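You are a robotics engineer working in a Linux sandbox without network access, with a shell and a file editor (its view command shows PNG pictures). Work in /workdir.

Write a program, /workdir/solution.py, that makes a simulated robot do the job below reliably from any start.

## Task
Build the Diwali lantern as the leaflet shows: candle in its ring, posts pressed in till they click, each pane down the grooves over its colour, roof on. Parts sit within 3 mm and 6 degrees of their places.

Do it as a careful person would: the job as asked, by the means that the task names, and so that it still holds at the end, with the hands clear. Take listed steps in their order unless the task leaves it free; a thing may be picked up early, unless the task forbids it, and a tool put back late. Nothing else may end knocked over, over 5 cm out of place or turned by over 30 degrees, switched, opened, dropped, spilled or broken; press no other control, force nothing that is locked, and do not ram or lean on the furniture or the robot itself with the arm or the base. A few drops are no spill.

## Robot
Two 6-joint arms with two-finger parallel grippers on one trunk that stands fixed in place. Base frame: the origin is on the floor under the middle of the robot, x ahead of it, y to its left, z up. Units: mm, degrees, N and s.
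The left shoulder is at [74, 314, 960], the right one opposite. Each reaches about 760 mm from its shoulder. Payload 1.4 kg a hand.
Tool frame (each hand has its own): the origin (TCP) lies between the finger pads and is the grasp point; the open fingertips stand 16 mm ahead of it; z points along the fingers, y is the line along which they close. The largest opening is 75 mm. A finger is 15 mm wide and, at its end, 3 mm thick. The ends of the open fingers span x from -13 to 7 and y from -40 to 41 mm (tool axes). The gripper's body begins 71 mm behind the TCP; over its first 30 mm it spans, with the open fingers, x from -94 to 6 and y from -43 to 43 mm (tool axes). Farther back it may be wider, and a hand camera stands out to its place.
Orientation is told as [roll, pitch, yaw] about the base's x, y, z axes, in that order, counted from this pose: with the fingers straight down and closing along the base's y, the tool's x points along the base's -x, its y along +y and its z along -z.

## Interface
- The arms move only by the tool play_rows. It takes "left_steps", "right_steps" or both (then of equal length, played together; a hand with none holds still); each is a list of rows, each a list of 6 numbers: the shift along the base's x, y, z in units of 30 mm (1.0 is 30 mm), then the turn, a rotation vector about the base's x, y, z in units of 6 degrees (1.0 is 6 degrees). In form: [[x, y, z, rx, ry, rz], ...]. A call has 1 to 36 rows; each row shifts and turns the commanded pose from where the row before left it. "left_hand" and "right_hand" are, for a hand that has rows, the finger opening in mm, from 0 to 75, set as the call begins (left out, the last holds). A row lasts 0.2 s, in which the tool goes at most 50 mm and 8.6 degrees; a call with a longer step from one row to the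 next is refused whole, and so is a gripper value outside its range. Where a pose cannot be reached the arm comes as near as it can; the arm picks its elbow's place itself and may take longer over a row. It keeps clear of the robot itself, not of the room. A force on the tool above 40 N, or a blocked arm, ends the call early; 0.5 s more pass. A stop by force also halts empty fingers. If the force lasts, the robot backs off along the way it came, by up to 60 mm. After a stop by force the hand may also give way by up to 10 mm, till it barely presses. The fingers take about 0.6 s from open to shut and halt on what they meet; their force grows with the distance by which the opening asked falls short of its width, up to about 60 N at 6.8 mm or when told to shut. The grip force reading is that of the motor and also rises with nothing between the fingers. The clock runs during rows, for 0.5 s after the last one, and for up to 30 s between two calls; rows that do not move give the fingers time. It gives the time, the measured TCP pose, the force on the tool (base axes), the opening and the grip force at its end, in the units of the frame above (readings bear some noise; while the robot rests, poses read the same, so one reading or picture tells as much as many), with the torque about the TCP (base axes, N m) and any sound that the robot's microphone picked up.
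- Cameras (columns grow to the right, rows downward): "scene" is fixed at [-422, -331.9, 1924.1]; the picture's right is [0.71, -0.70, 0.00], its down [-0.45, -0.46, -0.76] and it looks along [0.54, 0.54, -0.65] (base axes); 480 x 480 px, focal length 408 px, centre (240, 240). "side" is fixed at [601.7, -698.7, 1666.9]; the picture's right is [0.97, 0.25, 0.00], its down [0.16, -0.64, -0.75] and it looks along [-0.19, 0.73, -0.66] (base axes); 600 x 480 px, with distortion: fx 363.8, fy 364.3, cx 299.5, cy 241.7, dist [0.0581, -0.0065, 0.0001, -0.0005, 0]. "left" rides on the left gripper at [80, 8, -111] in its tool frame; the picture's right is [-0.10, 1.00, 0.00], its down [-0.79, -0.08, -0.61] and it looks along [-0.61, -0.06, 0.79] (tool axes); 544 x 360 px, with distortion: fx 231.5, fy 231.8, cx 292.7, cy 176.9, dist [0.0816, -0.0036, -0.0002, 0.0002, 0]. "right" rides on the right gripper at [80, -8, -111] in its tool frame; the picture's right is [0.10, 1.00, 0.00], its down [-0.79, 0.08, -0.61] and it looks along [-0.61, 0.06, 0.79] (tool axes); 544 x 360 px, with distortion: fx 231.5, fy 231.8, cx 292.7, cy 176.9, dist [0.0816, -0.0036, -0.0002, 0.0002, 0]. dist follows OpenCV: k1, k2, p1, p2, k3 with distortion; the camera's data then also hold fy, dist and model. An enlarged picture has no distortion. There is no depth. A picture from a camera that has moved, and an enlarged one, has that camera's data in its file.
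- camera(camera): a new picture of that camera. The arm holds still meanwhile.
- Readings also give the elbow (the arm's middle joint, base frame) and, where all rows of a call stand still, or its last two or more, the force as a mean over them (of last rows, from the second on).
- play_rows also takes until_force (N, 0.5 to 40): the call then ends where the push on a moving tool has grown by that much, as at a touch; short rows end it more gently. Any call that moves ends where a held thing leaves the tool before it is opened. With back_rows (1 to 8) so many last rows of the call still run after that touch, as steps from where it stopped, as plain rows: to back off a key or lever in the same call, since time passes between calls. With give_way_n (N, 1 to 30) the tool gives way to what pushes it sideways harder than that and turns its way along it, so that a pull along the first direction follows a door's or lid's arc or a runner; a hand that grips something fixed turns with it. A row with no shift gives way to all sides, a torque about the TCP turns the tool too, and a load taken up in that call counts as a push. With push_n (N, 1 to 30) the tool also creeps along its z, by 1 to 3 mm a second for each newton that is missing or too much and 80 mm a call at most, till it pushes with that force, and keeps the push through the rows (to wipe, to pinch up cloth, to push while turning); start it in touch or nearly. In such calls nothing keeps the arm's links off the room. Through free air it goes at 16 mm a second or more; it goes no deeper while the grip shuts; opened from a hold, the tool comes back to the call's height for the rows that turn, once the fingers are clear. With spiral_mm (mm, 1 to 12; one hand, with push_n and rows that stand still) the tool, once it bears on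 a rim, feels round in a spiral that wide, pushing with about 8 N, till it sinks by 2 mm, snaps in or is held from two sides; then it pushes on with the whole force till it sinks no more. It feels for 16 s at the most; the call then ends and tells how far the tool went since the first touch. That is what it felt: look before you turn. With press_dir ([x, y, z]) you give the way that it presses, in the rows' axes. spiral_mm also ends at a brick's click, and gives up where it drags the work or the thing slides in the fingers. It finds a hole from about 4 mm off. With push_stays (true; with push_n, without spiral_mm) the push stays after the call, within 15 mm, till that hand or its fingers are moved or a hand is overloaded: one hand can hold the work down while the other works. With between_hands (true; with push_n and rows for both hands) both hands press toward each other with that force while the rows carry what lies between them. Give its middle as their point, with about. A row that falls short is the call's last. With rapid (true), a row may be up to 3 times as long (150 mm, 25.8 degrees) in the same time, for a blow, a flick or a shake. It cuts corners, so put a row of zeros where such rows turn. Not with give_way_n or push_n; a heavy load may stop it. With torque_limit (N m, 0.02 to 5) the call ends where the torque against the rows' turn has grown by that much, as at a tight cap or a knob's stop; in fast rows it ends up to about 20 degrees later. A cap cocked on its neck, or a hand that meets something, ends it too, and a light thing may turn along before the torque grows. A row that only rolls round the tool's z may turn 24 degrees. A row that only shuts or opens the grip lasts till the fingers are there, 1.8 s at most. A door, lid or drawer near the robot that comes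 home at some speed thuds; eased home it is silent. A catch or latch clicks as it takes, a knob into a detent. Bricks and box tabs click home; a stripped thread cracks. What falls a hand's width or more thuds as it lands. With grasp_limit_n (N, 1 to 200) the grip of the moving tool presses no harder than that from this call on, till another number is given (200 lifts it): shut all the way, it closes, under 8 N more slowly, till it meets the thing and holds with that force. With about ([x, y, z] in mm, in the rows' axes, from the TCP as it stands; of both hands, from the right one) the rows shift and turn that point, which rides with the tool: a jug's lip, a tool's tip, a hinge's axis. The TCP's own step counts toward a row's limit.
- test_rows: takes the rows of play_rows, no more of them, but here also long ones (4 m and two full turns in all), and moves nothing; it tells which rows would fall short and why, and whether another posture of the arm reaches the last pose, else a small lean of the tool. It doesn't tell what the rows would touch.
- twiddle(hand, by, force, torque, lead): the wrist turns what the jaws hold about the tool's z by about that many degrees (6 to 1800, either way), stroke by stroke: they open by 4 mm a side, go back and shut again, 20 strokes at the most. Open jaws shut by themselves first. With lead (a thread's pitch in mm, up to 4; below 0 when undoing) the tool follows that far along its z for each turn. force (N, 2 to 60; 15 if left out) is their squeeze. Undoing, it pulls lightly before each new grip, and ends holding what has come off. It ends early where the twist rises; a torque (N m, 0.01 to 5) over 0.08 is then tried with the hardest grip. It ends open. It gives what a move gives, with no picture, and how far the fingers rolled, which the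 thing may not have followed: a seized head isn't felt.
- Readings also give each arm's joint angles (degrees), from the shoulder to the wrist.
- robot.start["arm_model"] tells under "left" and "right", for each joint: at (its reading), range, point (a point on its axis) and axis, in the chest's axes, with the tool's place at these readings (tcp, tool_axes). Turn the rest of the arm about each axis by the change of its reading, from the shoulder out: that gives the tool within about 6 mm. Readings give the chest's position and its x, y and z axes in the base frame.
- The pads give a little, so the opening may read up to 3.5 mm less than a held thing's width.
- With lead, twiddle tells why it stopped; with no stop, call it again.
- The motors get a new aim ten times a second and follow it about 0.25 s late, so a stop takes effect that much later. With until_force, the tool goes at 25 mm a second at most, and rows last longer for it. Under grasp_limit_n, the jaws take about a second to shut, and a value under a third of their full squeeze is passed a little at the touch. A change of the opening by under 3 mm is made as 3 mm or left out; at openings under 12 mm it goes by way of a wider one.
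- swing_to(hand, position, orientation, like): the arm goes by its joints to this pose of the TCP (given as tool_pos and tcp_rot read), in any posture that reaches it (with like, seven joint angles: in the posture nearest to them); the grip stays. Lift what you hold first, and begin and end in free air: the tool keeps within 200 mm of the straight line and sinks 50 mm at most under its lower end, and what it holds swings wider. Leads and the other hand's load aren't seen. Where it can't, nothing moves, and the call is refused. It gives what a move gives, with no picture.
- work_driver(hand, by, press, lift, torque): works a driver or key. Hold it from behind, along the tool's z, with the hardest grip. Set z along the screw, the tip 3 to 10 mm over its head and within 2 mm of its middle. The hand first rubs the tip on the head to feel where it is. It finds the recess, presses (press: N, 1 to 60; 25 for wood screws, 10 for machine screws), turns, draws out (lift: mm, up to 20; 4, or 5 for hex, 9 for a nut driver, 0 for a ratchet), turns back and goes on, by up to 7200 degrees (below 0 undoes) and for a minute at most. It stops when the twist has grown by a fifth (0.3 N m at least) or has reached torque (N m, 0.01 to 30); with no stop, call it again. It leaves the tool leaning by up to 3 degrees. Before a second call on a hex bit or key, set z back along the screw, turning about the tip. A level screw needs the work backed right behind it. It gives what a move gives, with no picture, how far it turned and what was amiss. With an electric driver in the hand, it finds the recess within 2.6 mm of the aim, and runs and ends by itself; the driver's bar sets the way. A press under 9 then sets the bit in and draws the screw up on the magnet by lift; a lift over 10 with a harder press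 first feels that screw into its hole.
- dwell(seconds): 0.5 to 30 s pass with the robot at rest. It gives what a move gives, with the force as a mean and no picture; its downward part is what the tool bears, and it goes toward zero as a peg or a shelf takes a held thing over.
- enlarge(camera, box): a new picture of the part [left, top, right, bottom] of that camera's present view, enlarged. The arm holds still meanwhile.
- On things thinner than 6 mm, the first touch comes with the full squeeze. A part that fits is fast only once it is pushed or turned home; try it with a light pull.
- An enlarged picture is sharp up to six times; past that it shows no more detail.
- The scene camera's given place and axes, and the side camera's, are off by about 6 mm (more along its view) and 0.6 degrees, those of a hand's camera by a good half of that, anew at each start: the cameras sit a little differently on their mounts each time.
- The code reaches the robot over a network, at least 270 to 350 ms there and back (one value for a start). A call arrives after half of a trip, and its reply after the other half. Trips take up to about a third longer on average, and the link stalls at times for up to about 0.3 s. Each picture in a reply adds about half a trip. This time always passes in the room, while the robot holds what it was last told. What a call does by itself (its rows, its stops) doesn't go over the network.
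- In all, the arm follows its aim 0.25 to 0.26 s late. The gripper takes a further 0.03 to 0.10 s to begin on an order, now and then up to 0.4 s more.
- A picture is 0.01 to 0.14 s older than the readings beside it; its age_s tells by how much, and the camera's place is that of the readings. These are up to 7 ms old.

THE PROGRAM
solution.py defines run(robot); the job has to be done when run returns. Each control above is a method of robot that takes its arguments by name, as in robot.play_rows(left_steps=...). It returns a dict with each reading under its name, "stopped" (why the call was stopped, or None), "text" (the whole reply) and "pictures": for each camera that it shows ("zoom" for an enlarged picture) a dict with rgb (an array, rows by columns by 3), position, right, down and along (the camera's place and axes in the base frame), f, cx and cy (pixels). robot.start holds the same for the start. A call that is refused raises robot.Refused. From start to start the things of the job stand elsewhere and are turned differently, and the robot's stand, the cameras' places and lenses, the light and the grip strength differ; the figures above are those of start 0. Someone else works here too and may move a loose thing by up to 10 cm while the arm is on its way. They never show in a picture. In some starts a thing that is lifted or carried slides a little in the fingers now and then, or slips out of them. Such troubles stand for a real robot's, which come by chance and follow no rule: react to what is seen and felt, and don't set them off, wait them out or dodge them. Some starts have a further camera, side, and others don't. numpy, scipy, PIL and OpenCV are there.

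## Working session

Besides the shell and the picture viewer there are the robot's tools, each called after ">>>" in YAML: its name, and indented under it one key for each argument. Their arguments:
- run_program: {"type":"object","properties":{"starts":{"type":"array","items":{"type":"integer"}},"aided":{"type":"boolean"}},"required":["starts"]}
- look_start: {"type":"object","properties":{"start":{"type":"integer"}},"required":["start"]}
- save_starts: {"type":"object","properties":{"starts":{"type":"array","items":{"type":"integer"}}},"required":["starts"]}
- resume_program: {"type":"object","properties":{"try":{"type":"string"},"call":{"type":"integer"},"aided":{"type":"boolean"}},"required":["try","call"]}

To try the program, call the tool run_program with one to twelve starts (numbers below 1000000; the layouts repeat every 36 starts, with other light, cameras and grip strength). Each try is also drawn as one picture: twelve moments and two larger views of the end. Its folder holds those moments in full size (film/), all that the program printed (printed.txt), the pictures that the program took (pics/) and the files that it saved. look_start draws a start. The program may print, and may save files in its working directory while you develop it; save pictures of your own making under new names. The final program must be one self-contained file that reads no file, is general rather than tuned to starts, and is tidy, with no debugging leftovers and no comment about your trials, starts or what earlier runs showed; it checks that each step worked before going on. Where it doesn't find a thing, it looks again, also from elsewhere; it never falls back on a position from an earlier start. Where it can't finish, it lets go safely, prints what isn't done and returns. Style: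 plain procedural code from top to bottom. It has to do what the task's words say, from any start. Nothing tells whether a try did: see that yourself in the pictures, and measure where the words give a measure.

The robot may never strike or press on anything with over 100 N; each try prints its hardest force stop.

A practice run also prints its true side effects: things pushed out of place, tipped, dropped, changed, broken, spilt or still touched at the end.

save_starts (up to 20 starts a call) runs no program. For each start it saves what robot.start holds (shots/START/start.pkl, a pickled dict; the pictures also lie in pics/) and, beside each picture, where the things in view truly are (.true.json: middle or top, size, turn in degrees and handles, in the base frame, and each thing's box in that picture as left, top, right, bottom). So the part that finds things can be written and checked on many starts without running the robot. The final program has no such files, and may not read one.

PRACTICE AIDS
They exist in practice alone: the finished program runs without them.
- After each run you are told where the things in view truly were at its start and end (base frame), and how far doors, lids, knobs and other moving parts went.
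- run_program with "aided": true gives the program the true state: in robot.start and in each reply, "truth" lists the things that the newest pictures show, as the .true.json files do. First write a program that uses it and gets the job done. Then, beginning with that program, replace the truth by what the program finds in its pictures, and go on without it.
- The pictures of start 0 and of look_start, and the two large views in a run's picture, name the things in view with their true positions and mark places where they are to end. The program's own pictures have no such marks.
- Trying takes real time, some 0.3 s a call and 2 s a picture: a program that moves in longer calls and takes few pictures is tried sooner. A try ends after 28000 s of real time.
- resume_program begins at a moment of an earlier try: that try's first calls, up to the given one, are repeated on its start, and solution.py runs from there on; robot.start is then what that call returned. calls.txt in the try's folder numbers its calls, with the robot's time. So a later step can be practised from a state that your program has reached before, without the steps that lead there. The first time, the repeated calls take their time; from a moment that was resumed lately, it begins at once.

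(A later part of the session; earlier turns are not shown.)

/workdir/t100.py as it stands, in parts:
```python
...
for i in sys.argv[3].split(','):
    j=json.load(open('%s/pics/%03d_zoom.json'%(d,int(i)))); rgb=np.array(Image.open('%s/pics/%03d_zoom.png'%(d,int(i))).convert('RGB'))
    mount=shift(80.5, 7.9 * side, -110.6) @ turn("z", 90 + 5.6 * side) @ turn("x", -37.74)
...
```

View /workdir/v/a.png

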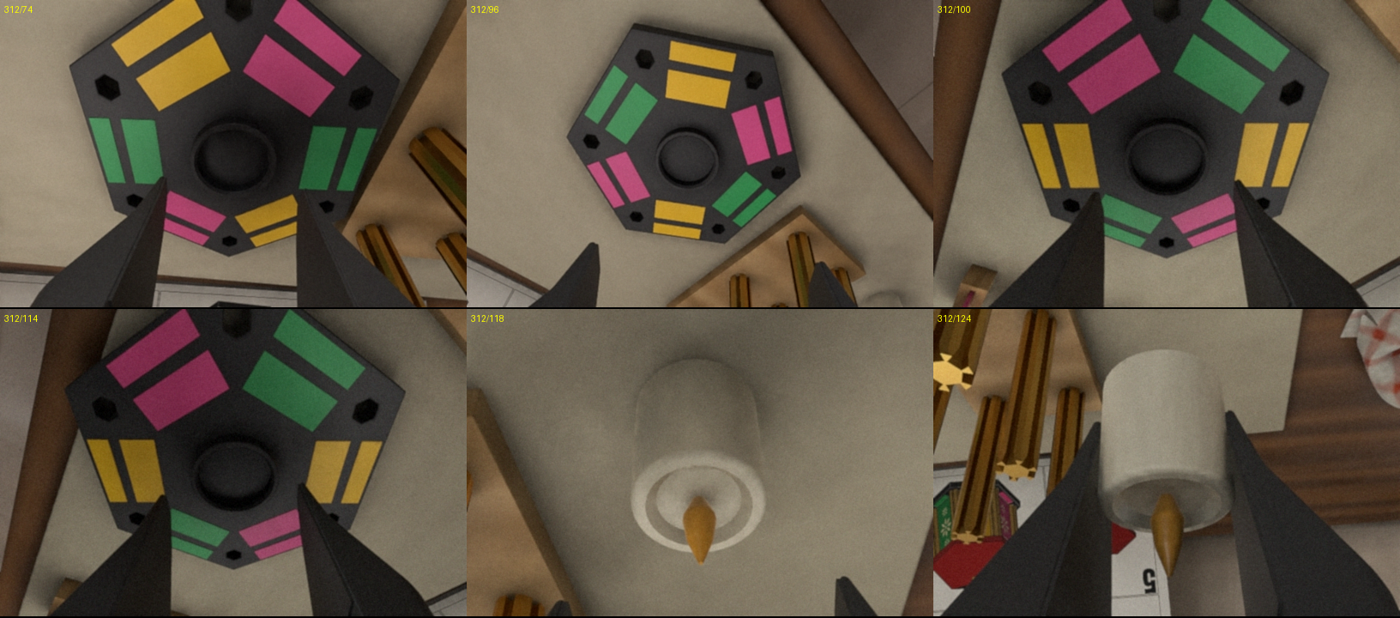

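>>> run_program:
  starts: [324,325,326,327,328,329,330,331,332,333,334,335]

```text
start 324: the program ran to its end; ended at 1005 s after 555 calls; force stops 0; side effects: none; picture: runs/055_start324/film.png
truly, at the start (base frame, mm): lantern base middle [423.0, 85.0, 764.0], turned -102.0 degrees; battery candle middle [369.0, 431.0, 784.0], turned 135.0 degrees; pink lantern pane middle [346.0, -86.0, 807.0], turned -90.0 degrees; yellow lantern pane middle [446.0, -86.0, 807.0], turned -90.0 degrees; green lantern pane middle [496.0, -86.0, 807.0], turned -90.0 degrees; pink lantern pane middle [546.0, -86.0, 807.0], turned -90.0 degrees; yellow lantern pane middle [596.0, -86.0, 807.0], turned -90.0 degrees; green lantern pane middle [396.0, -86.0, 807.0], turned -90.0 degrees; lantern roof middle [478.0, -256.0, 790.0], turned -103.0 degrees; lantern post middle [401.0, 249.0, 818.0], turned -90.0 degrees; lantern post middle [471.0, 249.0, 818.0], turned -90.0 degrees; lantern post middle [541.0, 249.0, 818.0], turned -90.0 degrees; lantern post middle [401.0, 309.0, 818.0], turned -90.0 degrees; lantern post middle [471.0, 309.0, 818.0], turned -90.0 degrees; lantern post middle [541.0, 309.0, 818.0], turned -90.0 degrees; teacloth middle [495.0, 583.0, 768.0], its own corners [[462.0, 568.0, 745.0], [531.0, 512.0, 746.0], [575.0, 652.0, 746.0], [405.0, 635.0, 746.0]], 29% lying open
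truly, at the end (base frame, mm): lantern base middle [387.0, 67.0, 764.0], turned -78.0 degrees; battery candle middle [388.0, 66.0, 798.0], turned 85.0 degrees; pink lantern pane middle [330.0, 85.0, 821.0], turned -108.0 degrees; yellow lantern pane middle [343.0, 25.0, 821.0], turned -48.0 degrees; green lantern pane middle [375.0, 126.0, 821.0], turned 12.0 degrees; pink lantern pane middle [445.0, 48.0, 821.0], turned -108.0 degrees; yellow lantern pane middle [433.0, 107.0, 821.0], turned -47.0 degrees; green lantern pane middle [399.0, 8.0, 821.0], turned 12.0 degrees; lantern roof middle [387.0, 67.0, 907.0], turned -78.0 degrees; lantern post middle [456.0, 82.0, 818.0], turned -78.0 degrees; lantern post middle [409.0, 133.0, 818.0], turned -78.0 degrees; lantern post middle [341.0, 119.0, 818.0], turned -78.0 degrees; lantern post middle [434.0, 15.0, 818.0], turned -78.0 degrees; lantern post middle [366.0, 0.0, 818.0], turned -18.0 degrees; lantern post middle [319.0, 52.0, 818.0], turned -78.0 degrees; teacloth middle [495.0, 583.0, 768.0], its own corners [[462.0, 568.0, 745.0], [531.0, 512.0, 746.0], [575.0, 652.0, 746.0], [405.0, 635.0, 746.0]], 29% lying open
Trying again: a move was cut short: stopped in row 4 (left hand): the held thing left the tool; the commanded pose is now the measured one
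The lantern is built.

start 325: the program ran to its end; ended at 837 s after 470 calls; force stops 0; side effects: none; picture: runs/055_start325/film.png
truly, at the start (base frame, mm): lantern base middle [494.0, 148.0, 764.0], turned 93.0 degrees; battery candle middle [393.0, 400.0, 784.0], turned 145.0 degrees; pink lantern pane middle [346.0, -86.0, 807.0], turned -90.0 degrees; yellow lantern pane middle [446.0, -86.0, 807.0], turned -90.0 degrees; green lantern pane middle [496.0, -86.0, 807.0], turned -90.0 degrees; pink lantern pane middle [546.0, -86.0, 807.0], turned -90.0 degrees; yellow lantern pane middle [596.0, -86.0, 807.0], turned -90.0 degrees; green lantern pane middle [396.0, -86.0, 807.0], turned -90.0 degrees; lantern roof middle [501.0, -252.0, 790.0], turned 30.0 degrees; lantern post middle [401.0, 249.0, 818.0], turned -90.0 degrees; lantern post middle [471.0, 249.0, 818.0], turned -90.0 degrees; lantern post middle [541.0, 249.0, 818.0], turned -90.0 degrees; lantern post middle [401.0, 309.0, 818.0], turned -90.0 degrees; lantern post middle [471.0, 309.0, 818.0], turned -90.0 degrees; lantern post middle [541.0, 309.0, 818.0], turned -90.0 degrees; teacloth middle [495.0, 583.0, 768.0], its own corners [[462.0, 568.0, 745.0], [531.0, 512.0, 746.0], [575.0, 652.0, 746.0], [405.0, 635.0, 746.0]], 29% lying open
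truly, at the end (base frame, mm): lantern base middle [389.0, 68.0, 764.0], turned 102.0 degrees; battery candle middle [389.0, 69.0, 798.0], turned 97.0 degrees; pink lantern pane middle [332.0, 88.0, 821.0], turned -108.0 degrees; yellow lantern pane middle [344.0, 28.0, 821.0], turned -48.0 degrees; green lantern pane middle [377.0, 128.0, 821.0], turned 12.0 degrees; pink lantern pane middle [447.0, 50.0, 821.0], turned -108.0 degrees; yellow lantern pane middle [435.0, 109.0, 821.0], turned -48.0 degrees; green lantern pane middle [401.0, 9.0, 821.0], turned 12.0 degrees; lantern roof middle [388.0, 69.0, 907.0], turned 42.0 degrees; lantern post middle [458.0, 83.0, 818.0], turned -78.0 degrees; lantern post middle [411.0, 135.0, 818.0], turned -79.0 degrees; lantern post middle [342.0, 121.0, 818.0], turned -79.0 degrees; lantern post middle [436.0, 16.0, 818.0], turned -78.0 degrees; lantern post middle [367.0, 2.0, 818.0], turned -78.0 degrees; lantern post middle [321.0, 54.0, 818.0], turned -79.0 degrees; teacloth middle [495.0, 583.0, 768.0], its own corners [[462.0, 568.0, 745.0], [531.0, 512.0, 746.0], [575.0, 652.0, 746.0], [405.0, 635.0, 746.0]], 29% lying open
The lantern is built.

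start 326: the program ran to its end; ended at 773 s after 453 calls; force stops 0; side effects: none; picture: runs/055_start326/film.png
truly, at the start (base frame, mm): lantern base middle [445.0, 0.0, 764.0], turned -85.0 degrees; battery candle middle [357.0, 238.0, 784.0], turned 45.0 degrees; pink lantern pane middle [296.0, -236.0, 807.0], turned -90.0 degrees; yellow lantern pane middle [396.0, -236.0, 807.0], turned -90.0 degrees; green lantern pane middle [446.0, -236.0, 807.0], turned -90.0 degrees; pink lantern pane middle [496.0, -236.0, 807.0], turned -90.0 degrees; yellow lantern pane middle [546.0, -236.0, 807.0], turned -90.0 degrees; green lantern pane middle [346.0, -236.0, 807.0], turned -90.0 degrees; lantern roof middle [458.0, -404.0, 790.0], turned 45.0 degrees; lantern post middle [351.0, 99.0, 818.0], turned -90.0 degrees; lantern post middle [421.0, 99.0, 818.0], turned -90.0 degrees; lantern post middle [491.0, 99.0, 818.0], turned -90.0 degrees; lantern post middle [351.0, 159.0, 818.0], turned -90.0 degrees; lantern post middle [421.0, 159.0, 818.0], turned -90.0 degrees; lantern post middle [491.0, 159.0, 818.0], turned -90.0 degrees; teacloth middle [445.0, 433.0, 768.0], its own corners [[412.0, 418.0, 745.0], [481.0, 362.0, 746.0], [525.0, 502.0, 746.0], [355.0, 485.0, 746.0]], 29% lying open
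truly, at the end (base frame, mm): lantern base middle [340.0, -29.0, 764.0], turned -79.0 degrees; battery candle middle [340.0, -29.0, 798.0], turned -21.0 degrees; pink lantern pane middle [283.0, -9.0, 821.0], turned -109.0 degrees; yellow lantern pane middle [293.0, -68.0, 821.0], turned -48.0 degrees; green lantern pane middle [328.0, 30.0, 821.0], turned 11.0 degrees; pink lantern pane middle [396.0, -49.0, 821.0], turned -109.0 degrees; yellow lantern pane middle [385.0, 11.0, 821.0], turned -49.0 degrees; green lantern pane middle [351.0, -88.0, 821.0], turned 11.0 degrees; lantern roof middle [340.0, -28.0, 907.0], turned 101.0 degrees; lantern post middle [317.0, -95.0, 818.0], turned -138.0 degrees; lantern post middle [271.0, -42.0, 818.0], turned -139.0 degrees; lantern post middle [294.0, 24.0, 818.0], turned -139.0 degrees; lantern post middle [386.0, -82.0, 818.0], turned -19.0 degrees; lantern post middle [408.0, -16.0, 818.0], turned -19.0 degrees; lantern post middle [362.0, 37.0, 818.0], turned -79.0 degrees; teacloth middle [445.0, 433.0, 768.0], its own corners [[412.0, 418.0, 745.0], [481.0, 362.0, 746.0], [525.0, 502.0, 746.0], [355.0, 485.0, 746.0]], 29% lying open
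The lantern is built.

start 327: the program ran to its end; ended at 436 s after 222 calls; force stops 0; side effects: kandil candle on the floor; picture: runs/055_start327/film.png
truly, at the start (base frame, mm): lantern base middle [320.0, 122.0, 764.0], turned -1.0 degrees; battery candle middle [285.0, 410.0, 784.0], turned 160.0 degrees; pink lantern pane middle [243.0, -88.0, 807.0], turned -90.0 degrees; yellow lantern pane middle [343.0, -88.0, 807.0], turned -90.0 degrees; green lantern pane middle [393.0, -88.0, 807.0], turned -90.0 degrees; pink lantern pane middle [443.0, -88.0, 807.0], turned -90.0 degrees; yellow lantern pane middle [493.0, -88.0, 807.0], turned -90.0 degrees; green lantern pane middle [293.0, -88.0, 807.0], turned -90.0 degrees; lantern roof middle [378.0, -296.0, 790.0], turned -104.0 degrees; lantern post middle [297.0, 247.0, 818.0], turned -90.0 degrees; lantern post middle [367.0, 247.0, 818.0], turned -90.0 degrees; lantern post middle [437.0, 247.0, 818.0], turned -90.0 degrees; lantern post middle [297.0, 307.0, 818.0], turned -90.0 degrees; lantern post middle [367.0, 307.0, 818.0], turned -90.0 degrees; lantern post middle [437.0, 307.0, 818.0], turned -90.0 degrees; cream parts board middle [367.0, 77.0, 759.0], turned -90.0 degrees
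truly, at the end (base frame, mm): lantern base middle [342.0, 56.0, 764.0], turned -14.0 degrees; battery candle middle [185.0, 529.0, 19.0], turned 58.0 degrees; pink lantern pane middle [243.0, -88.0, 807.0], turned -90.0 degrees; yellow lantern pane middle [343.0, -88.0, 807.0], turned -90.0 degrees; green lantern pane middle [393.0, -88.0, 807.0], turned -90.0 degrees; pink lantern pane middle [443.0, -88.0, 807.0], turned -90.0 degrees; yellow lantern pane middle [493.0, -88.0, 807.0], turned -90.0 degrees; green lantern pane middle [293.0, -88.0, 807.0], turned -90.0 degrees; lantern roof middle [378.0, -296.0, 790.0], turned -104.0 degrees; lantern post middle [297.0, 247.0, 818.0], turned -90.0 degrees; lantern post middle [367.0, 247.0, 818.0], turned -90.0 degrees; lantern post middle [437.0, 247.0, 818.0], turned -90.0 degrees; lantern post middle [297.0, 307.0, 818.0], turned -90.0 degrees; lantern post middle [367.0, 307.0, 818.0], turned -90.0 degrees; lantern post middle [437.0, 307.0, 818.0], turned -90.0 degrees; teacloth middle [395.0, 583.0, 768.0], its own corners [[362.0, 568.0, 745.0], [431.0, 512.0, 746.0], [475.0, 652.0, 746.0], [305.0, 635.0, 746.0]], 29% lying open
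Trying again: a move was cut short: stopped in row 4 (left hand): the held thing left the tool; the commanded pose is now the measured one
Stopped: the candle was not found again. Not done: candle, post, post, post, post, post, post, pane, pane, pane, pane, pane, pane, roof.

start 328: the program ran to its end; ended at 1131 s after 603 calls; force stops 0; side effects: none; picture: runs/055_start328/film.png
truly, at the start (base frame, mm): lantern base middle [491.0, 10.0, 764.0], turned 180.0 degrees; battery candle middle [387.0, 391.0, 784.0], turned -118.0 degrees; pink lantern pane middle [346.0, -136.0, 807.0], turned -90.0 degrees; yellow lantern pane middle [446.0, -136.0, 807.0], turned -90.0 degrees; green lantern pane middle [496.0, -136.0, 807.0], turned -90.0 degrees; pink lantern pane middle [546.0, -136.0, 807.0], turned -90.0 degrees; yellow lantern pane middle [596.0, -136.0, 807.0], turned -90.0 degrees; green lantern pane middle [396.0, -136.0, 807.0], turned -90.0 degrees; lantern roof middle [455.0, -289.0, 790.0], turned -79.0 degrees; lantern post middle [401.0, 199.0, 818.0], turned -90.0 degrees; lantern post middle [471.0, 199.0, 818.0], turned -90.0 degrees; lantern post middle [541.0, 199.0, 818.0], turned -90.0 degrees; lantern post middle [401.0, 259.0, 818.0], turned -90.0 degrees; lantern post middle [471.0, 259.0, 818.0], turned -90.0 degrees; lantern post middle [541.0, 259.0, 818.0], turned -90.0 degrees; teacloth middle [495.0, 533.0, 768.0], its own corners [[462.0, 518.0, 745.0], [531.0, 462.0, 746.0], [575.0, 602.0, 746.0], [405.0, 585.0, 746.0]], 29% lying open
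truly, at the end (base frame, mm): lantern base middle [386.0, 12.0, 764.0], turned 159.0 degrees; battery candle middle [386.0, 12.0, 798.0], turned -171.0 degrees; pink lantern pane middle [339.0, -26.0, 821.0], turned -51.0 degrees; yellow lantern pane middle [395.0, -48.0, 821.0], turned 9.0 degrees; green lantern pane middle [443.0, -10.0, 821.0], turned -111.0 degrees; pink lantern pane middle [433.0, 51.0, 821.0], turned -51.0 degrees; yellow lantern pane middle [377.0, 72.0, 821.0], turned 9.0 degrees; green lantern pane middle [330.0, 34.0, 821.0], turned -111.0 degrees; lantern roof middle [386.0, 12.0, 907.0], turned -22.0 degrees; lantern post middle [411.0, 77.0, 818.0], turned 99.0 degrees; lantern post middle [361.0, -54.0, 818.0], turned -81.0 degrees; lantern post middle [342.0, 66.0, 818.0], turned -82.0 degrees; lantern post middle [430.0, -43.0, 818.0], turned 39.0 degrees; lantern post middle [455.0, 23.0, 818.0], turned -81.0 degrees; lantern post middle [317.0, 1.0, 818.0], turned -81.0 degrees; teacloth middle [495.0, 533.0, 768.0], its own corners [[462.0, 518.0, 745.0], [531.0, 462.0, 746.0], [575.0, 602.0, 746.0], [405.0, 585.0, 746.0]], 29% lying open
Trying again: a move was cut short: stopped in row 4 (left hand): the held thing left the tool; the commanded pose is now the measured one
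Trying again: the post is not where it was
Trying again: a move was cut short: stopped in row 4 (left hand): the held thing left the tool; the commanded pose is now the measured one
The lantern is built.

start 329: the program ran to its end; ended at 836 s after 475 calls; force stops 0; side effects: none; picture: runs/055_start329/film.png
truly, at the start (base frame, mm): lantern base middle [467.0, -29.0, 764.0], turned -81.0 degrees; battery candle middle [419.0, 323.0, 784.0], turned -56.0 degrees; pink lantern pane middle [396.0, -186.0, 807.0], turned -90.0 degrees; yellow lantern pane middle [496.0, -186.0, 807.0], turned -90.0 degrees; green lantern pane middle [546.0, -186.0, 807.0], turned -90.0 degrees; pink lantern pane middle [596.0, -186.0, 807.0], turned -90.0 degrees; yellow lantern pane middle [646.0, -186.0, 807.0], turned -90.0 degrees; green lantern pane middle [446.0, -186.0, 807.0], turned -90.0 degrees; lantern roof middle [554.0, -346.0, 790.0], turned 131.0 degrees; lantern post middle [451.0, 149.0, 818.0], turned -90.0 degrees; lantern post middle [521.0, 149.0, 818.0], turned -90.0 degrees; lantern post middle [591.0, 149.0, 818.0], turned -90.0 degrees; lantern post middle [451.0, 209.0, 818.0], turned -90.0 degrees; lantern post middle [521.0, 209.0, 818.0], turned -90.0 degrees; lantern post middle [591.0, 209.0, 818.0], turned -90.0 degrees; teacloth middle [545.0, 483.0, 768.0], its own corners [[512.0, 468.0, 745.0], [581.0, 412.0, 746.0], [625.0, 552.0, 746.0], [455.0, 535.0, 746.0]], 29% lying open
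truly, at the end (base frame, mm): lantern base middle [443.0, -2.0, 764.0], turned -86.0 degrees; battery candle middle [444.0, -2.0, 798.0], turned -98.0 degrees; pink lantern pane middle [389.0, 25.0, 821.0], turned -116.0 degrees; yellow lantern pane middle [393.0, -36.0, 821.0], turned -56.0 degrees; green lantern pane middle [440.0, 59.0, 821.0], turned 4.0 degrees; pink lantern pane middle [498.0, -28.0, 821.0], turned -116.0 degrees; yellow lantern pane middle [493.0, 32.0, 821.0], turned -55.0 degrees; green lantern pane middle [448.0, -63.0, 821.0], turned 4.0 degrees; lantern roof middle [443.0, -2.0, 907.0], turned 154.0 degrees; lantern post middle [513.0, 3.0, 818.0], turned -86.0 degrees; lantern post middle [474.0, 61.0, 818.0], turned -86.0 degrees; lantern post middle [404.0, 56.0, 818.0], turned -86.0 degrees; lantern post middle [483.0, -60.0, 818.0], turned -26.0 degrees; lantern post middle [413.0, -65.0, 818.0], turned -86.0 degrees; lantern post middle [374.0, -7.0, 818.0], turned -146.0 degrees; teacloth middle [545.0, 483.0, 768.0], its own corners [[512.0, 468.0, 745.0], [581.0, 412.0, 746.0], [625.0, 552.0, 746.0], [455.0, 535.0, 746.0]], 29% lying open
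The lantern is built.

start 330: the program ran to its end; ended at 803 s after 457 calls; force stops 0; side effects: none; picture: runs/055_start330/film.png
truly, at the start (base frame, mm): lantern base middle [428.0, -64.0, 764.0], turned -63.0 degrees; battery candle middle [369.0, 251.0, 784.0], turned 81.0 degrees; pink lantern pane middle [346.0, -236.0, 807.0], turned -90.0 degrees; yellow lantern pane middle [446.0, -236.0, 807.0], turned -90.0 degrees; green lantern pane middle [496.0, -236.0, 807.0], turned -90.0 degrees; pink lantern pane middle [546.0, -236.0, 807.0], turned -90.0 degrees; yellow lantern pane middle [596.0, -236.0, 807.0], turned -90.0 degrees; green lantern pane middle [396.0, -236.0, 807.0], turned -90.0 degrees; lantern roof middle [479.0, -376.0, 790.0], turned -66.0 degrees; lantern post middle [401.0, 99.0, 818.0], turned -90.0 degrees; lantern post middle [471.0, 99.0, 818.0], turned -90.0 degrees; lantern post middle [541.0, 99.0, 818.0], turned -90.0 degrees; lantern post middle [401.0, 159.0, 818.0], turned -90.0 degrees; lantern post middle [471.0, 159.0, 818.0], turned -90.0 degrees; lantern post middle [541.0, 159.0, 818.0], turned -90.0 degrees; teacloth middle [495.0, 433.0, 768.0], its own corners [[462.0, 418.0, 745.0], [531.0, 362.0, 746.0], [575.0, 502.0, 746.0], [405.0, 485.0, 746.0]], 29% lying open
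truly, at the end (base frame, mm): lantern base middle [389.0, -35.0, 764.0], turned -86.0 degrees; battery candle middle [389.0, -34.0, 798.0], turned 56.0 degrees; pink lantern pane middle [334.0, -7.0, 821.0], turned -116.0 degrees; yellow lantern pane middle [338.0, -68.0, 821.0], turned -56.0 degrees; green lantern pane middle [384.0, 25.0, 821.0], turned 4.0 degrees; pink lantern pane middle [443.0, -61.0, 821.0], turned -116.0 degrees; yellow lantern pane middle [439.0, -1.0, 821.0], turned -56.0 degrees; green lantern pane middle [393.0, -96.0, 821.0], turned 4.0 degrees; lantern roof middle [388.0, -34.0, 907.0], turned -26.0 degrees; lantern post middle [459.0, -30.0, 818.0], turned -86.0 degrees; lantern post middle [419.0, 28.0, 818.0], turned -146.0 degrees; lantern post middle [350.0, 23.0, 818.0], turned -86.0 degrees; lantern post middle [428.0, -93.0, 818.0], turned -26.0 degrees; lantern post middle [358.0, -98.0, 818.0], turned -26.0 degrees; lantern post middle [319.0, -40.0, 818.0], turned -146.0 degrees; teacloth middle [495.0, 433.0, 768.0], its own corners [[462.0, 418.0, 745.0], [531.0, 362.0, 746.0], [575.0, 502.0, 746.0], [405.0, 485.0, 746.0]], 29% lying open
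The lantern is built.

start 331: the program ran to its end; ended at 792 s after 427 calls; force stops 0; side effects: none; picture: runs/055_start331/film.png
truly, at the start (base frame, mm): lantern base middle [417.0, -43.0, 764.0], turned 124.0 degrees; battery candle middle [473.0, 226.0, 784.0], turned 66.0 degrees; pink lantern pane middle [396.0, -236.0, 807.0], turned -90.0 degrees; yellow lantern pane middle [496.0, -236.0, 807.0], turned -90.0 degrees; green lantern pane middle [546.0, -236.0, 807.0], turned -90.0 degrees; pink lantern pane middle [596.0, -236.0, 807.0], turned -90.0 degrees; yellow lantern pane middle [646.0, -236.0, 807.0], turned -90.0 degrees; green lantern pane middle [446.0, -236.0, 807.0], turned -90.0 degrees; lantern roof middle [508.0, -393.0, 790.0], turned 142.0 degrees; lantern post middle [451.0, 99.0, 818.0], turned -90.0 degrees; lantern post middle [521.0, 99.0, 818.0], turned -90.0 degrees; lantern post middle [591.0, 99.0, 818.0], turned -90.0 degrees; lantern post middle [451.0, 159.0, 818.0], turned -90.0 degrees; lantern post middle [521.0, 159.0, 818.0], turned -90.0 degrees; lantern post middle [591.0, 159.0, 818.0], turned -90.0 degrees; teacloth middle [545.0, 433.0, 768.0], its own corners [[512.0, 418.0, 745.0], [581.0, 362.0, 746.0], [625.0, 502.0, 746.0], [455.0, 485.0, 746.0]], 29% lying open
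truly, at the end (base frame, mm): lantern base middle [439.0, -36.0, 764.0], turned 152.0 degrees; battery candle middle [439.0, -36.0, 798.0], turned -6.0 degrees; pink lantern pane middle [389.0, -69.0, 821.0], turned -58.0 degrees; yellow lantern pane middle [441.0, -96.0, 821.0], turned 2.0 degrees; green lantern pane middle [493.0, -65.0, 821.0], turned -118.0 degrees; pink lantern pane middle [490.0, -3.0, 821.0], turned -58.0 degrees; yellow lantern pane middle [436.0, 24.0, 821.0], turned 2.0 degrees; green lantern pane middle [385.0, -8.0, 821.0], turned -118.0 degrees; lantern roof middle [439.0, -36.0, 907.0], turned -148.0 degrees; lantern post middle [509.0, -33.0, 818.0], turned -88.0 degrees; lantern post middle [472.0, 26.0, 818.0], turned -88.0 degrees; lantern post middle [402.0, 23.0, 818.0], turned -88.0 degrees; lantern post middle [477.0, -95.0, 818.0], turned -28.0 degrees; lantern post middle [407.0, -98.0, 818.0], turned -88.0 degrees; lantern post middle [369.0, -39.0, 818.0], turned -88.0 degrees; teacloth middle [545.0, 433.0, 768.0], its own corners [[512.0, 418.0, 745.0], [581.0, 362.0, 746.0], [625.0, 502.0, 746.0], [455.0, 485.0, 746.0]], 29% lying open
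The lantern is built.

start 332: the program ran to its end; ended at 818 s after 443 calls; force stops 0; side effects: none; picture: runs/055_start332/film.png
truly, at the start (base frame, mm): lantern base middle [491.0, 89.0, 764.0], turned -94.0 degrees; battery candle middle [476.0, 337.0, 784.0], turned -105.0 degrees; pink lantern pane middle [394.0, -148.0, 807.0], turned -90.0 degrees; yellow lantern pane middle [494.0, -148.0, 807.0], turned -90.0 degrees; green lantern pane middle [544.0, -148.0, 807.0], turned -90.0 degrees; pink lantern pane middle [594.0, -148.0, 807.0], turned -90.0 degrees; yellow lantern pane middle [644.0, -148.0, 807.0], turned -90.0 degrees; green lantern pane middle [444.0, -148.0, 807.0], turned -90.0 degrees; lantern roof middle [434.0, -330.0, 790.0], turned 70.0 degrees; lantern post middle [449.0, 187.0, 818.0], turned -90.0 degrees; lantern post middle [519.0, 187.0, 818.0], turned -90.0 degrees; lantern post middle [589.0, 187.0, 818.0], turned -90.0 degrees; lantern post middle [449.0, 247.0, 818.0], turned -90.0 degrees; lantern post middle [519.0, 247.0, 818.0], turned -90.0 degrees; lantern post middle [589.0, 247.0, 818.0], turned -90.0 degrees; teacloth middle [545.0, 533.0, 768.0], its own corners [[512.0, 518.0, 745.0], [581.0, 462.0, 746.0], [625.0, 602.0, 746.0], [455.0, 585.0, 746.0]], 29% lying open
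truly, at the end (base frame, mm): lantern base middle [435.0, 3.0, 764.0], turned -86.0 degrees; battery candle middle [435.0, 2.0, 798.0], turned -147.0 degrees; pink lantern pane middle [380.0, 29.0, 821.0], turned -116.0 degrees; yellow lantern pane middle [385.0, -31.0, 821.0], turned -56.0 degrees; green lantern pane middle [431.0, 64.0, 821.0], turned 4.0 degrees; pink lantern pane middle [490.0, -24.0, 821.0], turned -116.0 degrees; yellow lantern pane middle [486.0, 36.0, 821.0], turned -56.0 degrees; green lantern pane middle [439.0, -58.0, 821.0], turned 4.0 degrees; lantern roof middle [435.0, 3.0, 907.0], turned 95.0 degrees; lantern post middle [505.0, 8.0, 818.0], turned -86.0 degrees; lantern post middle [466.0, 66.0, 818.0], turned -86.0 degrees; lantern post middle [396.0, 61.0, 818.0], turned -86.0 degrees; lantern post middle [475.0, -55.0, 818.0], turned -86.0 degrees; lantern post middle [405.0, -60.0, 818.0], turned -86.0 degrees; lantern post middle [366.0, -2.0, 818.0], turned -87.0 degrees; teacloth middle [545.0, 533.0, 768.0], its own corners [[512.0, 518.0, 745.0], [581.0, 462.0, 746.0], [625.0, 602.0, 746.0], [455.0, 585.0, 746.0]], 29% lying open
The lantern is built.

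start 333: the program ran to its end; ended at 788 s after 437 calls; force stops 0; side effects: none; picture: runs/055_start333/film.png
truly, at the start (base frame, mm): lantern base middle [478.0, -7.0, 764.0], turned 96.0 degrees; battery candle middle [410.0, 223.0, 784.0], turned 151.0 degrees; pink lantern pane middle [343.0, -240.0, 807.0], turned -90.0 degrees; yellow lantern pane middle [443.0, -241.0, 807.0], turned -90.0 degrees; green lantern pane middle [493.0, -241.0, 807.0], turned -90.0 degrees; pink lantern pane middle [543.0, -241.0, 807.0], turned -90.0 degrees; yellow lantern pane middle [593.0, -241.0, 807.0], turned -90.0 degrees; green lantern pane middle [393.0, -241.0, 807.0], turned -90.0 degrees; lantern roof middle [407.0, -443.0, 790.0], turned 111.0 degrees; lantern post middle [399.0, 94.0, 818.0], turned -90.0 degrees; lantern post middle [469.0, 94.0, 818.0], turned -90.0 degrees; lantern post middle [539.0, 94.0, 818.0], turned -90.0 degrees; lantern post middle [399.0, 154.0, 818.0], turned -90.0 degrees; lantern post middle [469.0, 154.0, 818.0], turned -90.0 degrees; lantern post middle [539.0, 154.0, 818.0], turned -90.0 degrees; teacloth middle [495.0, 433.0, 768.0], its own corners [[462.0, 418.0, 745.0], [531.0, 362.0, 746.0], [575.0, 502.0, 746.0], [405.0, 485.0, 746.0]], 29% lying open
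truly, at the end (base frame, mm): lantern base middle [385.0, -38.0, 764.0], turned 94.0 degrees; battery candle middle [385.0, -37.0, 798.0], turned 82.0 degrees; pink lantern pane middle [330.0, -11.0, 821.0], turned -115.0 degrees; yellow lantern pane middle [335.0, -72.0, 821.0], turned -55.0 degrees; green lantern pane middle [381.0, 22.0, 821.0], turned 4.0 degrees; pink lantern pane middle [440.0, -64.0, 821.0], turned -115.0 degrees; yellow lantern pane middle [435.0, -3.0, 821.0], turned -55.0 degrees; green lantern pane middle [390.0, -98.0, 821.0], turned 4.0 degrees; lantern roof middle [385.0, -37.0, 907.0], turned 154.0 degrees; lantern post middle [455.0, -32.0, 818.0], turned -85.0 degrees; lantern post middle [415.0, 25.0, 818.0], turned -86.0 degrees; lantern post middle [346.0, 20.0, 818.0], turned -145.0 degrees; lantern post middle [425.0, -96.0, 818.0], turned -26.0 degrees; lantern post middle [355.0, -101.0, 818.0], turned -26.0 degrees; lantern post middle [315.0, -43.0, 818.0], turned -86.0 degrees; teacloth middle [495.0, 433.0, 768.0], its own corners [[462.0, 418.0, 745.0], [531.0, 362.0, 746.0], [575.0, 502.0, 746.0], [405.0, 485.0, 746.0]], 29% lying open
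The lantern is built.

start 334: the program ran to its end; ended at 1179 s after 637 calls; force stops 0; side effects: none; picture: runs/055_start334/film.png
truly, at the start (base frame, mm): lantern base middle [446.0, 73.0, 764.0], turned 0.0 degrees; battery candle middle [424.0, 366.0, 784.0], turned -66.0 degrees; pink lantern pane middle [396.0, -136.0, 807.0], turned -90.0 degrees; yellow lantern pane middle [496.0, -136.0, 807.0], turned -90.0 degrees; green lantern pane middle [546.0, -136.0, 807.0], turned -90.0 degrees; pink lantern pane middle [596.0, -136.0, 807.0], turned -90.0 degrees; yellow lantern pane middle [646.0, -136.0, 807.0], turned -90.0 degrees; green lantern pane middle [446.0, -136.0, 807.0], turned -90.0 degrees; lantern roof middle [566.0, -294.0, 790.0], turned -46.0 degrees; lantern post middle [451.0, 199.0, 818.0], turned -90.0 degrees; lantern post middle [521.0, 199.0, 818.0], turned -90.0 degrees; lantern post middle [591.0, 199.0, 818.0], turned -90.0 degrees; lantern post middle [451.0, 259.0, 818.0], turned -90.0 degrees; lantern post middle [521.0, 259.0, 818.0], turned -90.0 degrees; lantern post middle [591.0, 259.0, 818.0], turned -90.0 degrees; teacloth middle [545.0, 533.0, 768.0], its own corners [[512.0, 518.0, 745.0], [581.0, 462.0, 746.0], [625.0, 602.0, 746.0], [455.0, 585.0, 746.0]], 29% lying open
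truly, at the end (base frame, mm): lantern base middle [437.0, 14.0, 764.0], turned -25.0 degrees; battery candle middle [437.0, 14.0, 798.0], turned -121.0 degrees; pink lantern pane middle [387.0, -21.0, 821.0], turned -55.0 degrees; yellow lantern pane middle [442.0, -46.0, 821.0], turned 5.0 degrees; green lantern pane middle [492.0, -11.0, 821.0], turned -115.0 degrees; pink lantern pane middle [486.0, 50.0, 821.0], turned -55.0 degrees; yellow lantern pane middle [431.0, 75.0, 821.0], turned 5.0 degrees; green lantern pane middle [382.0, 40.0, 821.0], turned -114.0 degrees; lantern roof middle [437.0, 14.0, 907.0], turned -25.0 degrees; lantern post middle [507.0, 20.0, 818.0], turned -85.0 degrees; lantern post middle [466.0, 78.0, 818.0], turned -84.0 degrees; lantern post middle [397.0, 71.0, 818.0], turned -85.0 degrees; lantern post middle [477.0, -43.0, 818.0], turned 155.0 degrees; lantern post middle [408.0, -49.0, 818.0], turned -84.0 degrees; lantern post middle [367.0, 8.0, 818.0], turned -85.0 degrees; teacloth middle [545.0, 533.0, 768.0], its own corners [[512.0, 518.0, 745.0], [581.0, 462.0, 746.0], [625.0, 602.0, 746.0], [455.0, 585.0, 746.0]], 29% lying open
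Trying again: a move was cut short: stopped in row 4 (left hand): the held thing left the tool; the commanded pose is now the measured one
Trying again: a move was cut short: stopped in row 5 (right hand): the held thing left the tool; the commanded pose is now the measured one
The lantern is built.

start 335: the program ran to its end; ended at 790 s after 448 calls; force stops 0; side effects: none; picture: runs/055_start335/film.png
truly, at the start (base frame, mm): lantern base middle [511.0, -8.0, 764.0], turned 88.0 degrees; battery candle middle [362.0, 360.0, 784.0], turned -112.0 degrees; pink lantern pane middle [344.0, -149.0, 807.0], turned -90.0 degrees; yellow lantern pane middle [444.0, -149.0, 807.0], turned -90.0 degrees; green lantern pane middle [494.0, -148.0, 807.0], turned -90.0 degrees; pink lantern pane middle [544.0, -148.0, 807.0], turned -90.0 degrees; yellow lantern pane middle [594.0, -148.0, 807.0], turned -90.0 degrees; green lantern pane middle [394.0, -149.0, 807.0], turned -90.0 degrees; lantern roof middle [495.0, -282.0, 790.0], turned 16.0 degrees; lantern post middle [397.0, 186.0, 818.0], turned -90.0 degrees; lantern post middle [467.0, 186.0, 818.0], turned -90.0 degrees; lantern post middle [537.0, 187.0, 818.0], turned -90.0 degrees; lantern post middle [397.0, 246.0, 818.0], turned -90.0 degrees; lantern post middle [467.0, 246.0, 818.0], turned -90.0 degrees; lantern post middle [537.0, 247.0, 818.0], turned -90.0 degrees; teacloth middle [495.0, 533.0, 768.0], its own corners [[462.0, 518.0, 745.0], [531.0, 462.0, 746.0], [575.0, 602.0, 746.0], [405.0, 585.0, 746.0]], 29% lying open
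truly, at the end (base frame, mm): lantern base middle [390.0, 1.0, 764.0], turned 97.0 degrees; battery candle middle [390.0, 2.0, 798.0], turned -165.0 degrees; pink lantern pane middle [334.0, 26.0, 821.0], turned -113.0 degrees; yellow lantern pane middle [341.0, -35.0, 821.0], turned -53.0 degrees; green lantern pane middle [382.0, 62.0, 821.0], turned 7.0 degrees; pink lantern pane middle [445.0, -22.0, 821.0], turned -113.0 degrees; yellow lantern pane middle [438.0, 38.0, 821.0], turned -53.0 degrees; green lantern pane middle [397.0, -59.0, 821.0], turned 7.0 degrees; lantern roof middle [390.0, 2.0, 907.0], turned 37.0 degrees; lantern post middle [459.0, 10.0, 818.0], turned -83.0 degrees; lantern post middle [417.0, 66.0, 818.0], turned -83.0 degrees; lantern post middle [348.0, 57.0, 818.0], turned -83.0 degrees; lantern post middle [432.0, -55.0, 818.0], turned -23.0 degrees; lantern post middle [363.0, -63.0, 818.0], turned -83.0 degrees; lantern post middle [320.0, -7.0, 818.0], turned -83.0 degrees; teacloth middle [495.0, 533.0, 768.0], its own corners [[462.0, 518.0, 745.0], [531.0, 462.0, 746.0], [575.0, 602.0, 746.0], [405.0, 585.0, 746.0]], 29% lying open
The lantern is built.
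```

View /workdir/runs/055_start327/film.png

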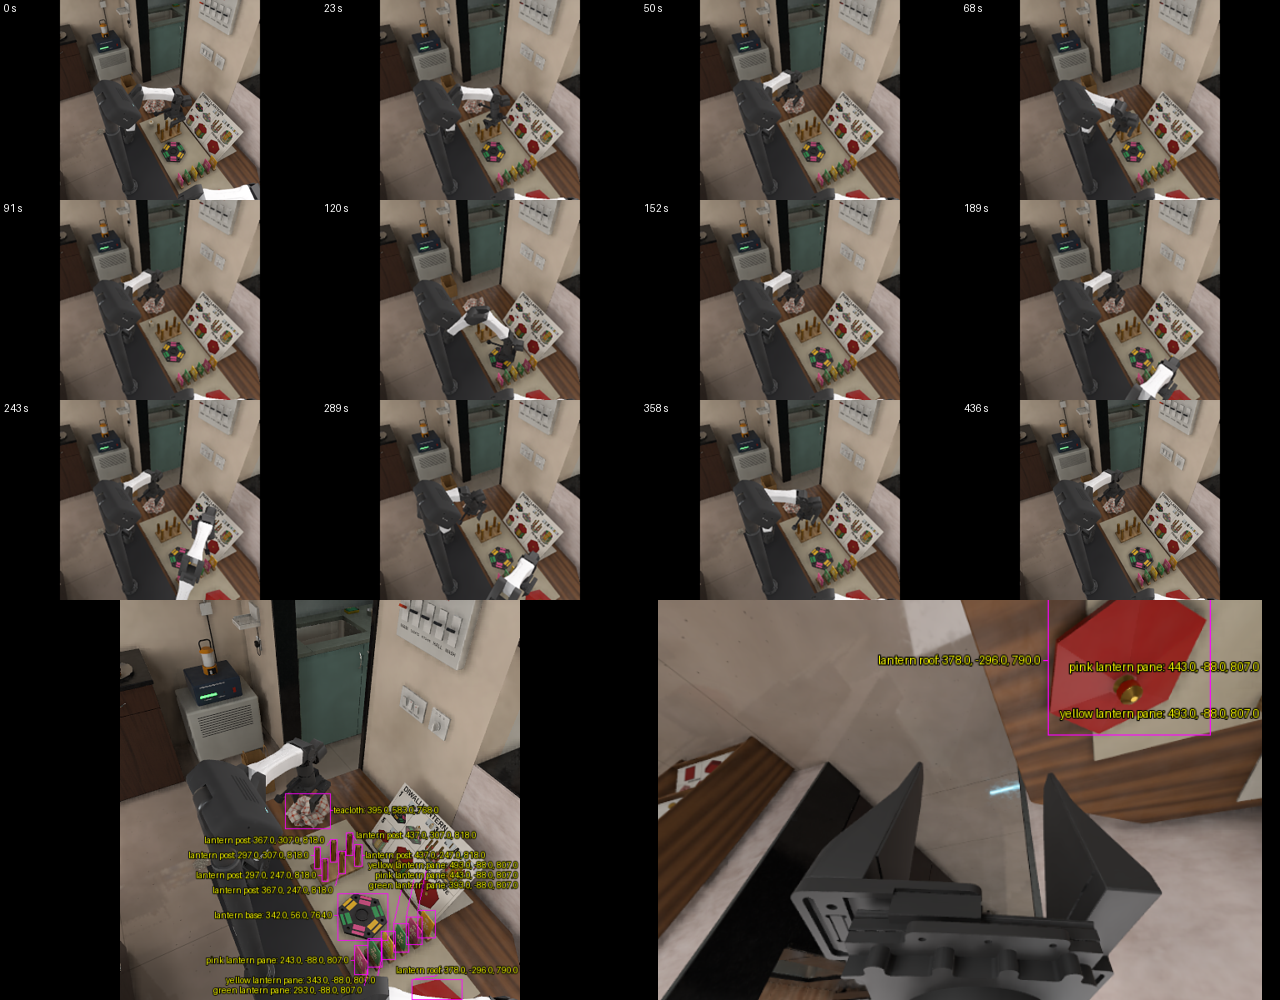

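```bash
cd /workdir && ls runs/055_start327/pics | grep png | sed 's/_zoom.png//' | tr '\n' ' '; echo; sed -n 68,96p runs/055_start327/calls.txt; grep -n "KINDS = " -A 22 src/d_models.py | cut -c1-170
```

```text
000_left.png 000_right.png 000_scene.png 000_side.png 005 006 008 011 014 016 019 023 024 026 029 031 034 036 040 043 045 048 050 052 057 059 062 064 067 069 074 089 093 109 112 114 116 118 122 124 127 131 133 135 138 140 142 145 147 149 152 154 156 159 162 164 167 170 172 174 176 179 181 183 185 188 190 192 195 198 200 202 205 208 210 212 214 216 219 221 223 227 229 231 233 236 239 241 243 245 248 251 253 256 258 261 
68 121.8 s play_rows
69 123.3 s play_rows
70 123.6 s enlarge
71 128.4 s play_rows
72 131.6 s play_rows
73 131.9 s enlarge
74 135.6 s play_rows
75 138.6 s play_rows
76 140.1 s play_rows
77 141.8 s play_rows
78 143.6 s play_rows
79 144.9 s play_rows
80 147.1 s play_rows
81 148.6 s play_rows
82 150.6 s play_rows
83 152.2 s play_rows
84 153.2 s play_rows
85 156.5 s play_rows
86 156.9 s enlarge
87 160.8 s play_rows
88 161.1 s enlarge
89 164.3 s play_rows
90 164.6 s enlarge
91 166.9 s play_rows
92 167.2 s enlarge
93 169.1 s play_rows
94 169.4 s enlarge
95 171.6 s play_rows
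96 175.8 s play_rows
```

```bash
cd /workdir && cp solution.py keep_final.py && cat > solution.py <<'EOF'
def run(robot):
    print(robot.start["text"][:700])
    for k in range(3):
        robot.camera(camera="left")
        r = robot.dwell(seconds=1.5)
        print([l for l in r["text"].splitlines() if l.startswith("heard")])
EOF
```

```text
(no output)
```

>>> resume_program:
  try: "055_start327"
  call: 77

```text
start 327: the program ran to its end; ended at 150 s after 6 calls; force stops 0; side effects: kandil candle on the floor; picture: runs/056_start327/film.png
truly, at the start (base frame, mm): lantern base middle [320.0, 122.0, 764.0], turned -1.0 degrees; battery candle middle [285.0, 410.0, 784.0], turned 160.0 degrees; pink lantern pane middle [243.0, -88.0, 807.0], turned -90.0 degrees; yellow lantern pane middle [343.0, -88.0, 807.0], turned -90.0 degrees; green lantern pane middle [393.0, -88.0, 807.0], turned -90.0 degrees; pink lantern pane middle [443.0, -88.0, 807.0], turned -90.0 degrees; yellow lantern pane middle [493.0, -88.0, 807.0], turned -90.0 degrees; green lantern pane middle [293.0, -88.0, 807.0], turned -90.0 degrees; lantern roof middle [378.0, -296.0, 790.0], turned -104.0 degrees; lantern post middle [297.0, 247.0, 818.0], turned -90.0 degrees; lantern post middle [367.0, 247.0, 818.0], turned -90.0 degrees; lantern post middle [437.0, 247.0, 818.0], turned -90.0 degrees; lantern post middle [297.0, 307.0, 818.0], turned -90.0 degrees; lantern post middle [367.0, 307.0, 818.0], turned -90.0 degrees; lantern post middle [437.0, 307.0, 818.0], turned -90.0 degrees; cream parts board middle [367.0, 77.0, 759.0], turned -90.0 degrees
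truly, at the end (base frame, mm): lantern base middle [342.0, 56.0, 764.0], turned -14.0 degrees; battery candle middle [185.0, 529.0, 19.0], turned 58.0 degrees; pink lantern pane middle [243.0, -88.0, 807.0], turned -90.0 degrees; yellow lantern pane middle [343.0, -88.0, 807.0], turned -90.0 degrees; green lantern pane middle [393.0, -88.0, 807.0], turned -90.0 degrees; pink lantern pane middle [443.0, -88.0, 807.0], turned -90.0 degrees; yellow lantern pane middle [493.0, -88.0, 807.0], turned -90.0 degrees; green lantern pane middle [293.0, -88.0, 807.0], turned -90.0 degrees; lantern roof middle [378.0, -296.0, 790.0], turned -104.0 degrees; lantern post middle [297.0, 247.0, 818.0], turned -90.0 degrees; lantern post middle [367.0, 247.0, 818.0], turned -90.0 degrees; lantern post middle [437.0, 247.0, 818.0], turned -90.0 degrees; lantern post middle [297.0, 307.0, 818.0], turned -90.0 degrees; lantern post middle [367.0, 307.0, 818.0], turned -90.0 degrees; lantern post middle [437.0, 307.0, 818.0], turned -90.0 degrees; teacloth middle [395.0, 583.0, 768.0], its own corners [[362.0, 568.0, 745.0], [431.0, 512.0, 746.0], [475.0, 652.0, 746.0], [305.0, 635.0, 746.0]], 29% lying open
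time_s: 141.8
left_tool_pos: [281.1, 415.4, 935.5]
left_tcp_rot: [-1.4, -6.6, 46.3]
left_ft_force: [-0.3, -0.6, -2.2]
left_moment: [0.0, -0.02, 0.03]
left_grip_width: 26.6
left_grasp_force: 0.1
left_joint angles: [-30.1, -1.1, 0.0, 115.1, 59.3, 90.4, 16.1]
left_elbow: [72.9, 306.8, 1223.9]
right_tool_pos: [283.4, -431.5, 999.5]
right_tcp_rot: [0.1, -9.6, -25.4]
right_ft_force: [0.2, -0.3, 0.2]
right_moment: [-0.01, 0.0, -0.02]
right_grip_width: 74.9
right_grasp_force: 0.1
right_joint angles: [-30.2, -1.9, 0.0, 101.1, 71.3, 89.1, -4.7]
right_elbow: [70.0, -306.0, 1224.0]
left joints allow a turn about the tool's z of: [140.0, -100.0]
chest position: [0.1, 0.1, 959.9]
chest axes: [[1.0, 0.0, 0
['heard: thud, thud']
[]
[]
```

```bash
cd /workdir && cp keep_final.py solution.py && cmp solution.py runs/055_start335/solution.py && echo restored; ls -d runs/056*; ls runs/056*/pics | grep png | tail -6
```

```text
restored
runs/056_start327
100_left.png
103_left.png
105_left.png
```

```bash
cd /workdir && for d in runs/053_* runs/054_* runs/055_*; do cmp -s solution.py $d/solution.py || echo "differs $d"; done; python -c "import solution; print('imports', callable(solution.run))"; grep -n -i -E "dbg|dump|pickle|truth|open\(|imread|np\.load" solution.py; head -16 solution.py; cat runs/05[345]_*/printed.txt | cut -c1-110 | sed -E 's/row [0-9]+ \((left|right) hand\)/row N/' | sort | uniq -c | sort -rn; grep -l "left the tool" runs/05[345]_*/printed.txt
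```

```text
imports True
"""Builds the Diwali lantern: candle, six posts, six panes, roof.

Lengths are in mm and angles in degrees. A pose is a 4 x 4 matrix. Parts are measured by
fitting their edges to the hand cameras' pictures, always beside the place they go to.
"""
import functools
import itertools

import cv2
import numpy as np
from scipy.optimize import least_squares
from scipy.spatial import ConvexHull
from scipy.spatial.transform import Rotation
from scipy.special import ndtr

inv = np.linalg.inv
     35 The lantern is built.
      5 Trying again: a move was cut short: stopped in row N: the held thing left the tool; the commanded 
      2 Trying again: the candle is not where it was
      2 Trying again: a move was cut short: stopped in row N: the held thing left the tool; the commanded
      1 Trying again: the post is not where it was
      1 Trying again: the pane would not line up
      1 Trying again: a move was cut short: the hand met something
      1 Trying again: a move was cut short: stopped in row N: the held thing left the tool; the commande
      1 Stopped: the candle was not found again. Not done: candle, post, post, post, post, post, post, pane, pane, pan
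runs/054_start312/printed.txt
runs/054_start313/printed.txt
runs/055_start324/printed.txt
runs/055_start327/printed.txt
runs/055_start328/printed.txt
runs/055_start334/printed.txt
```

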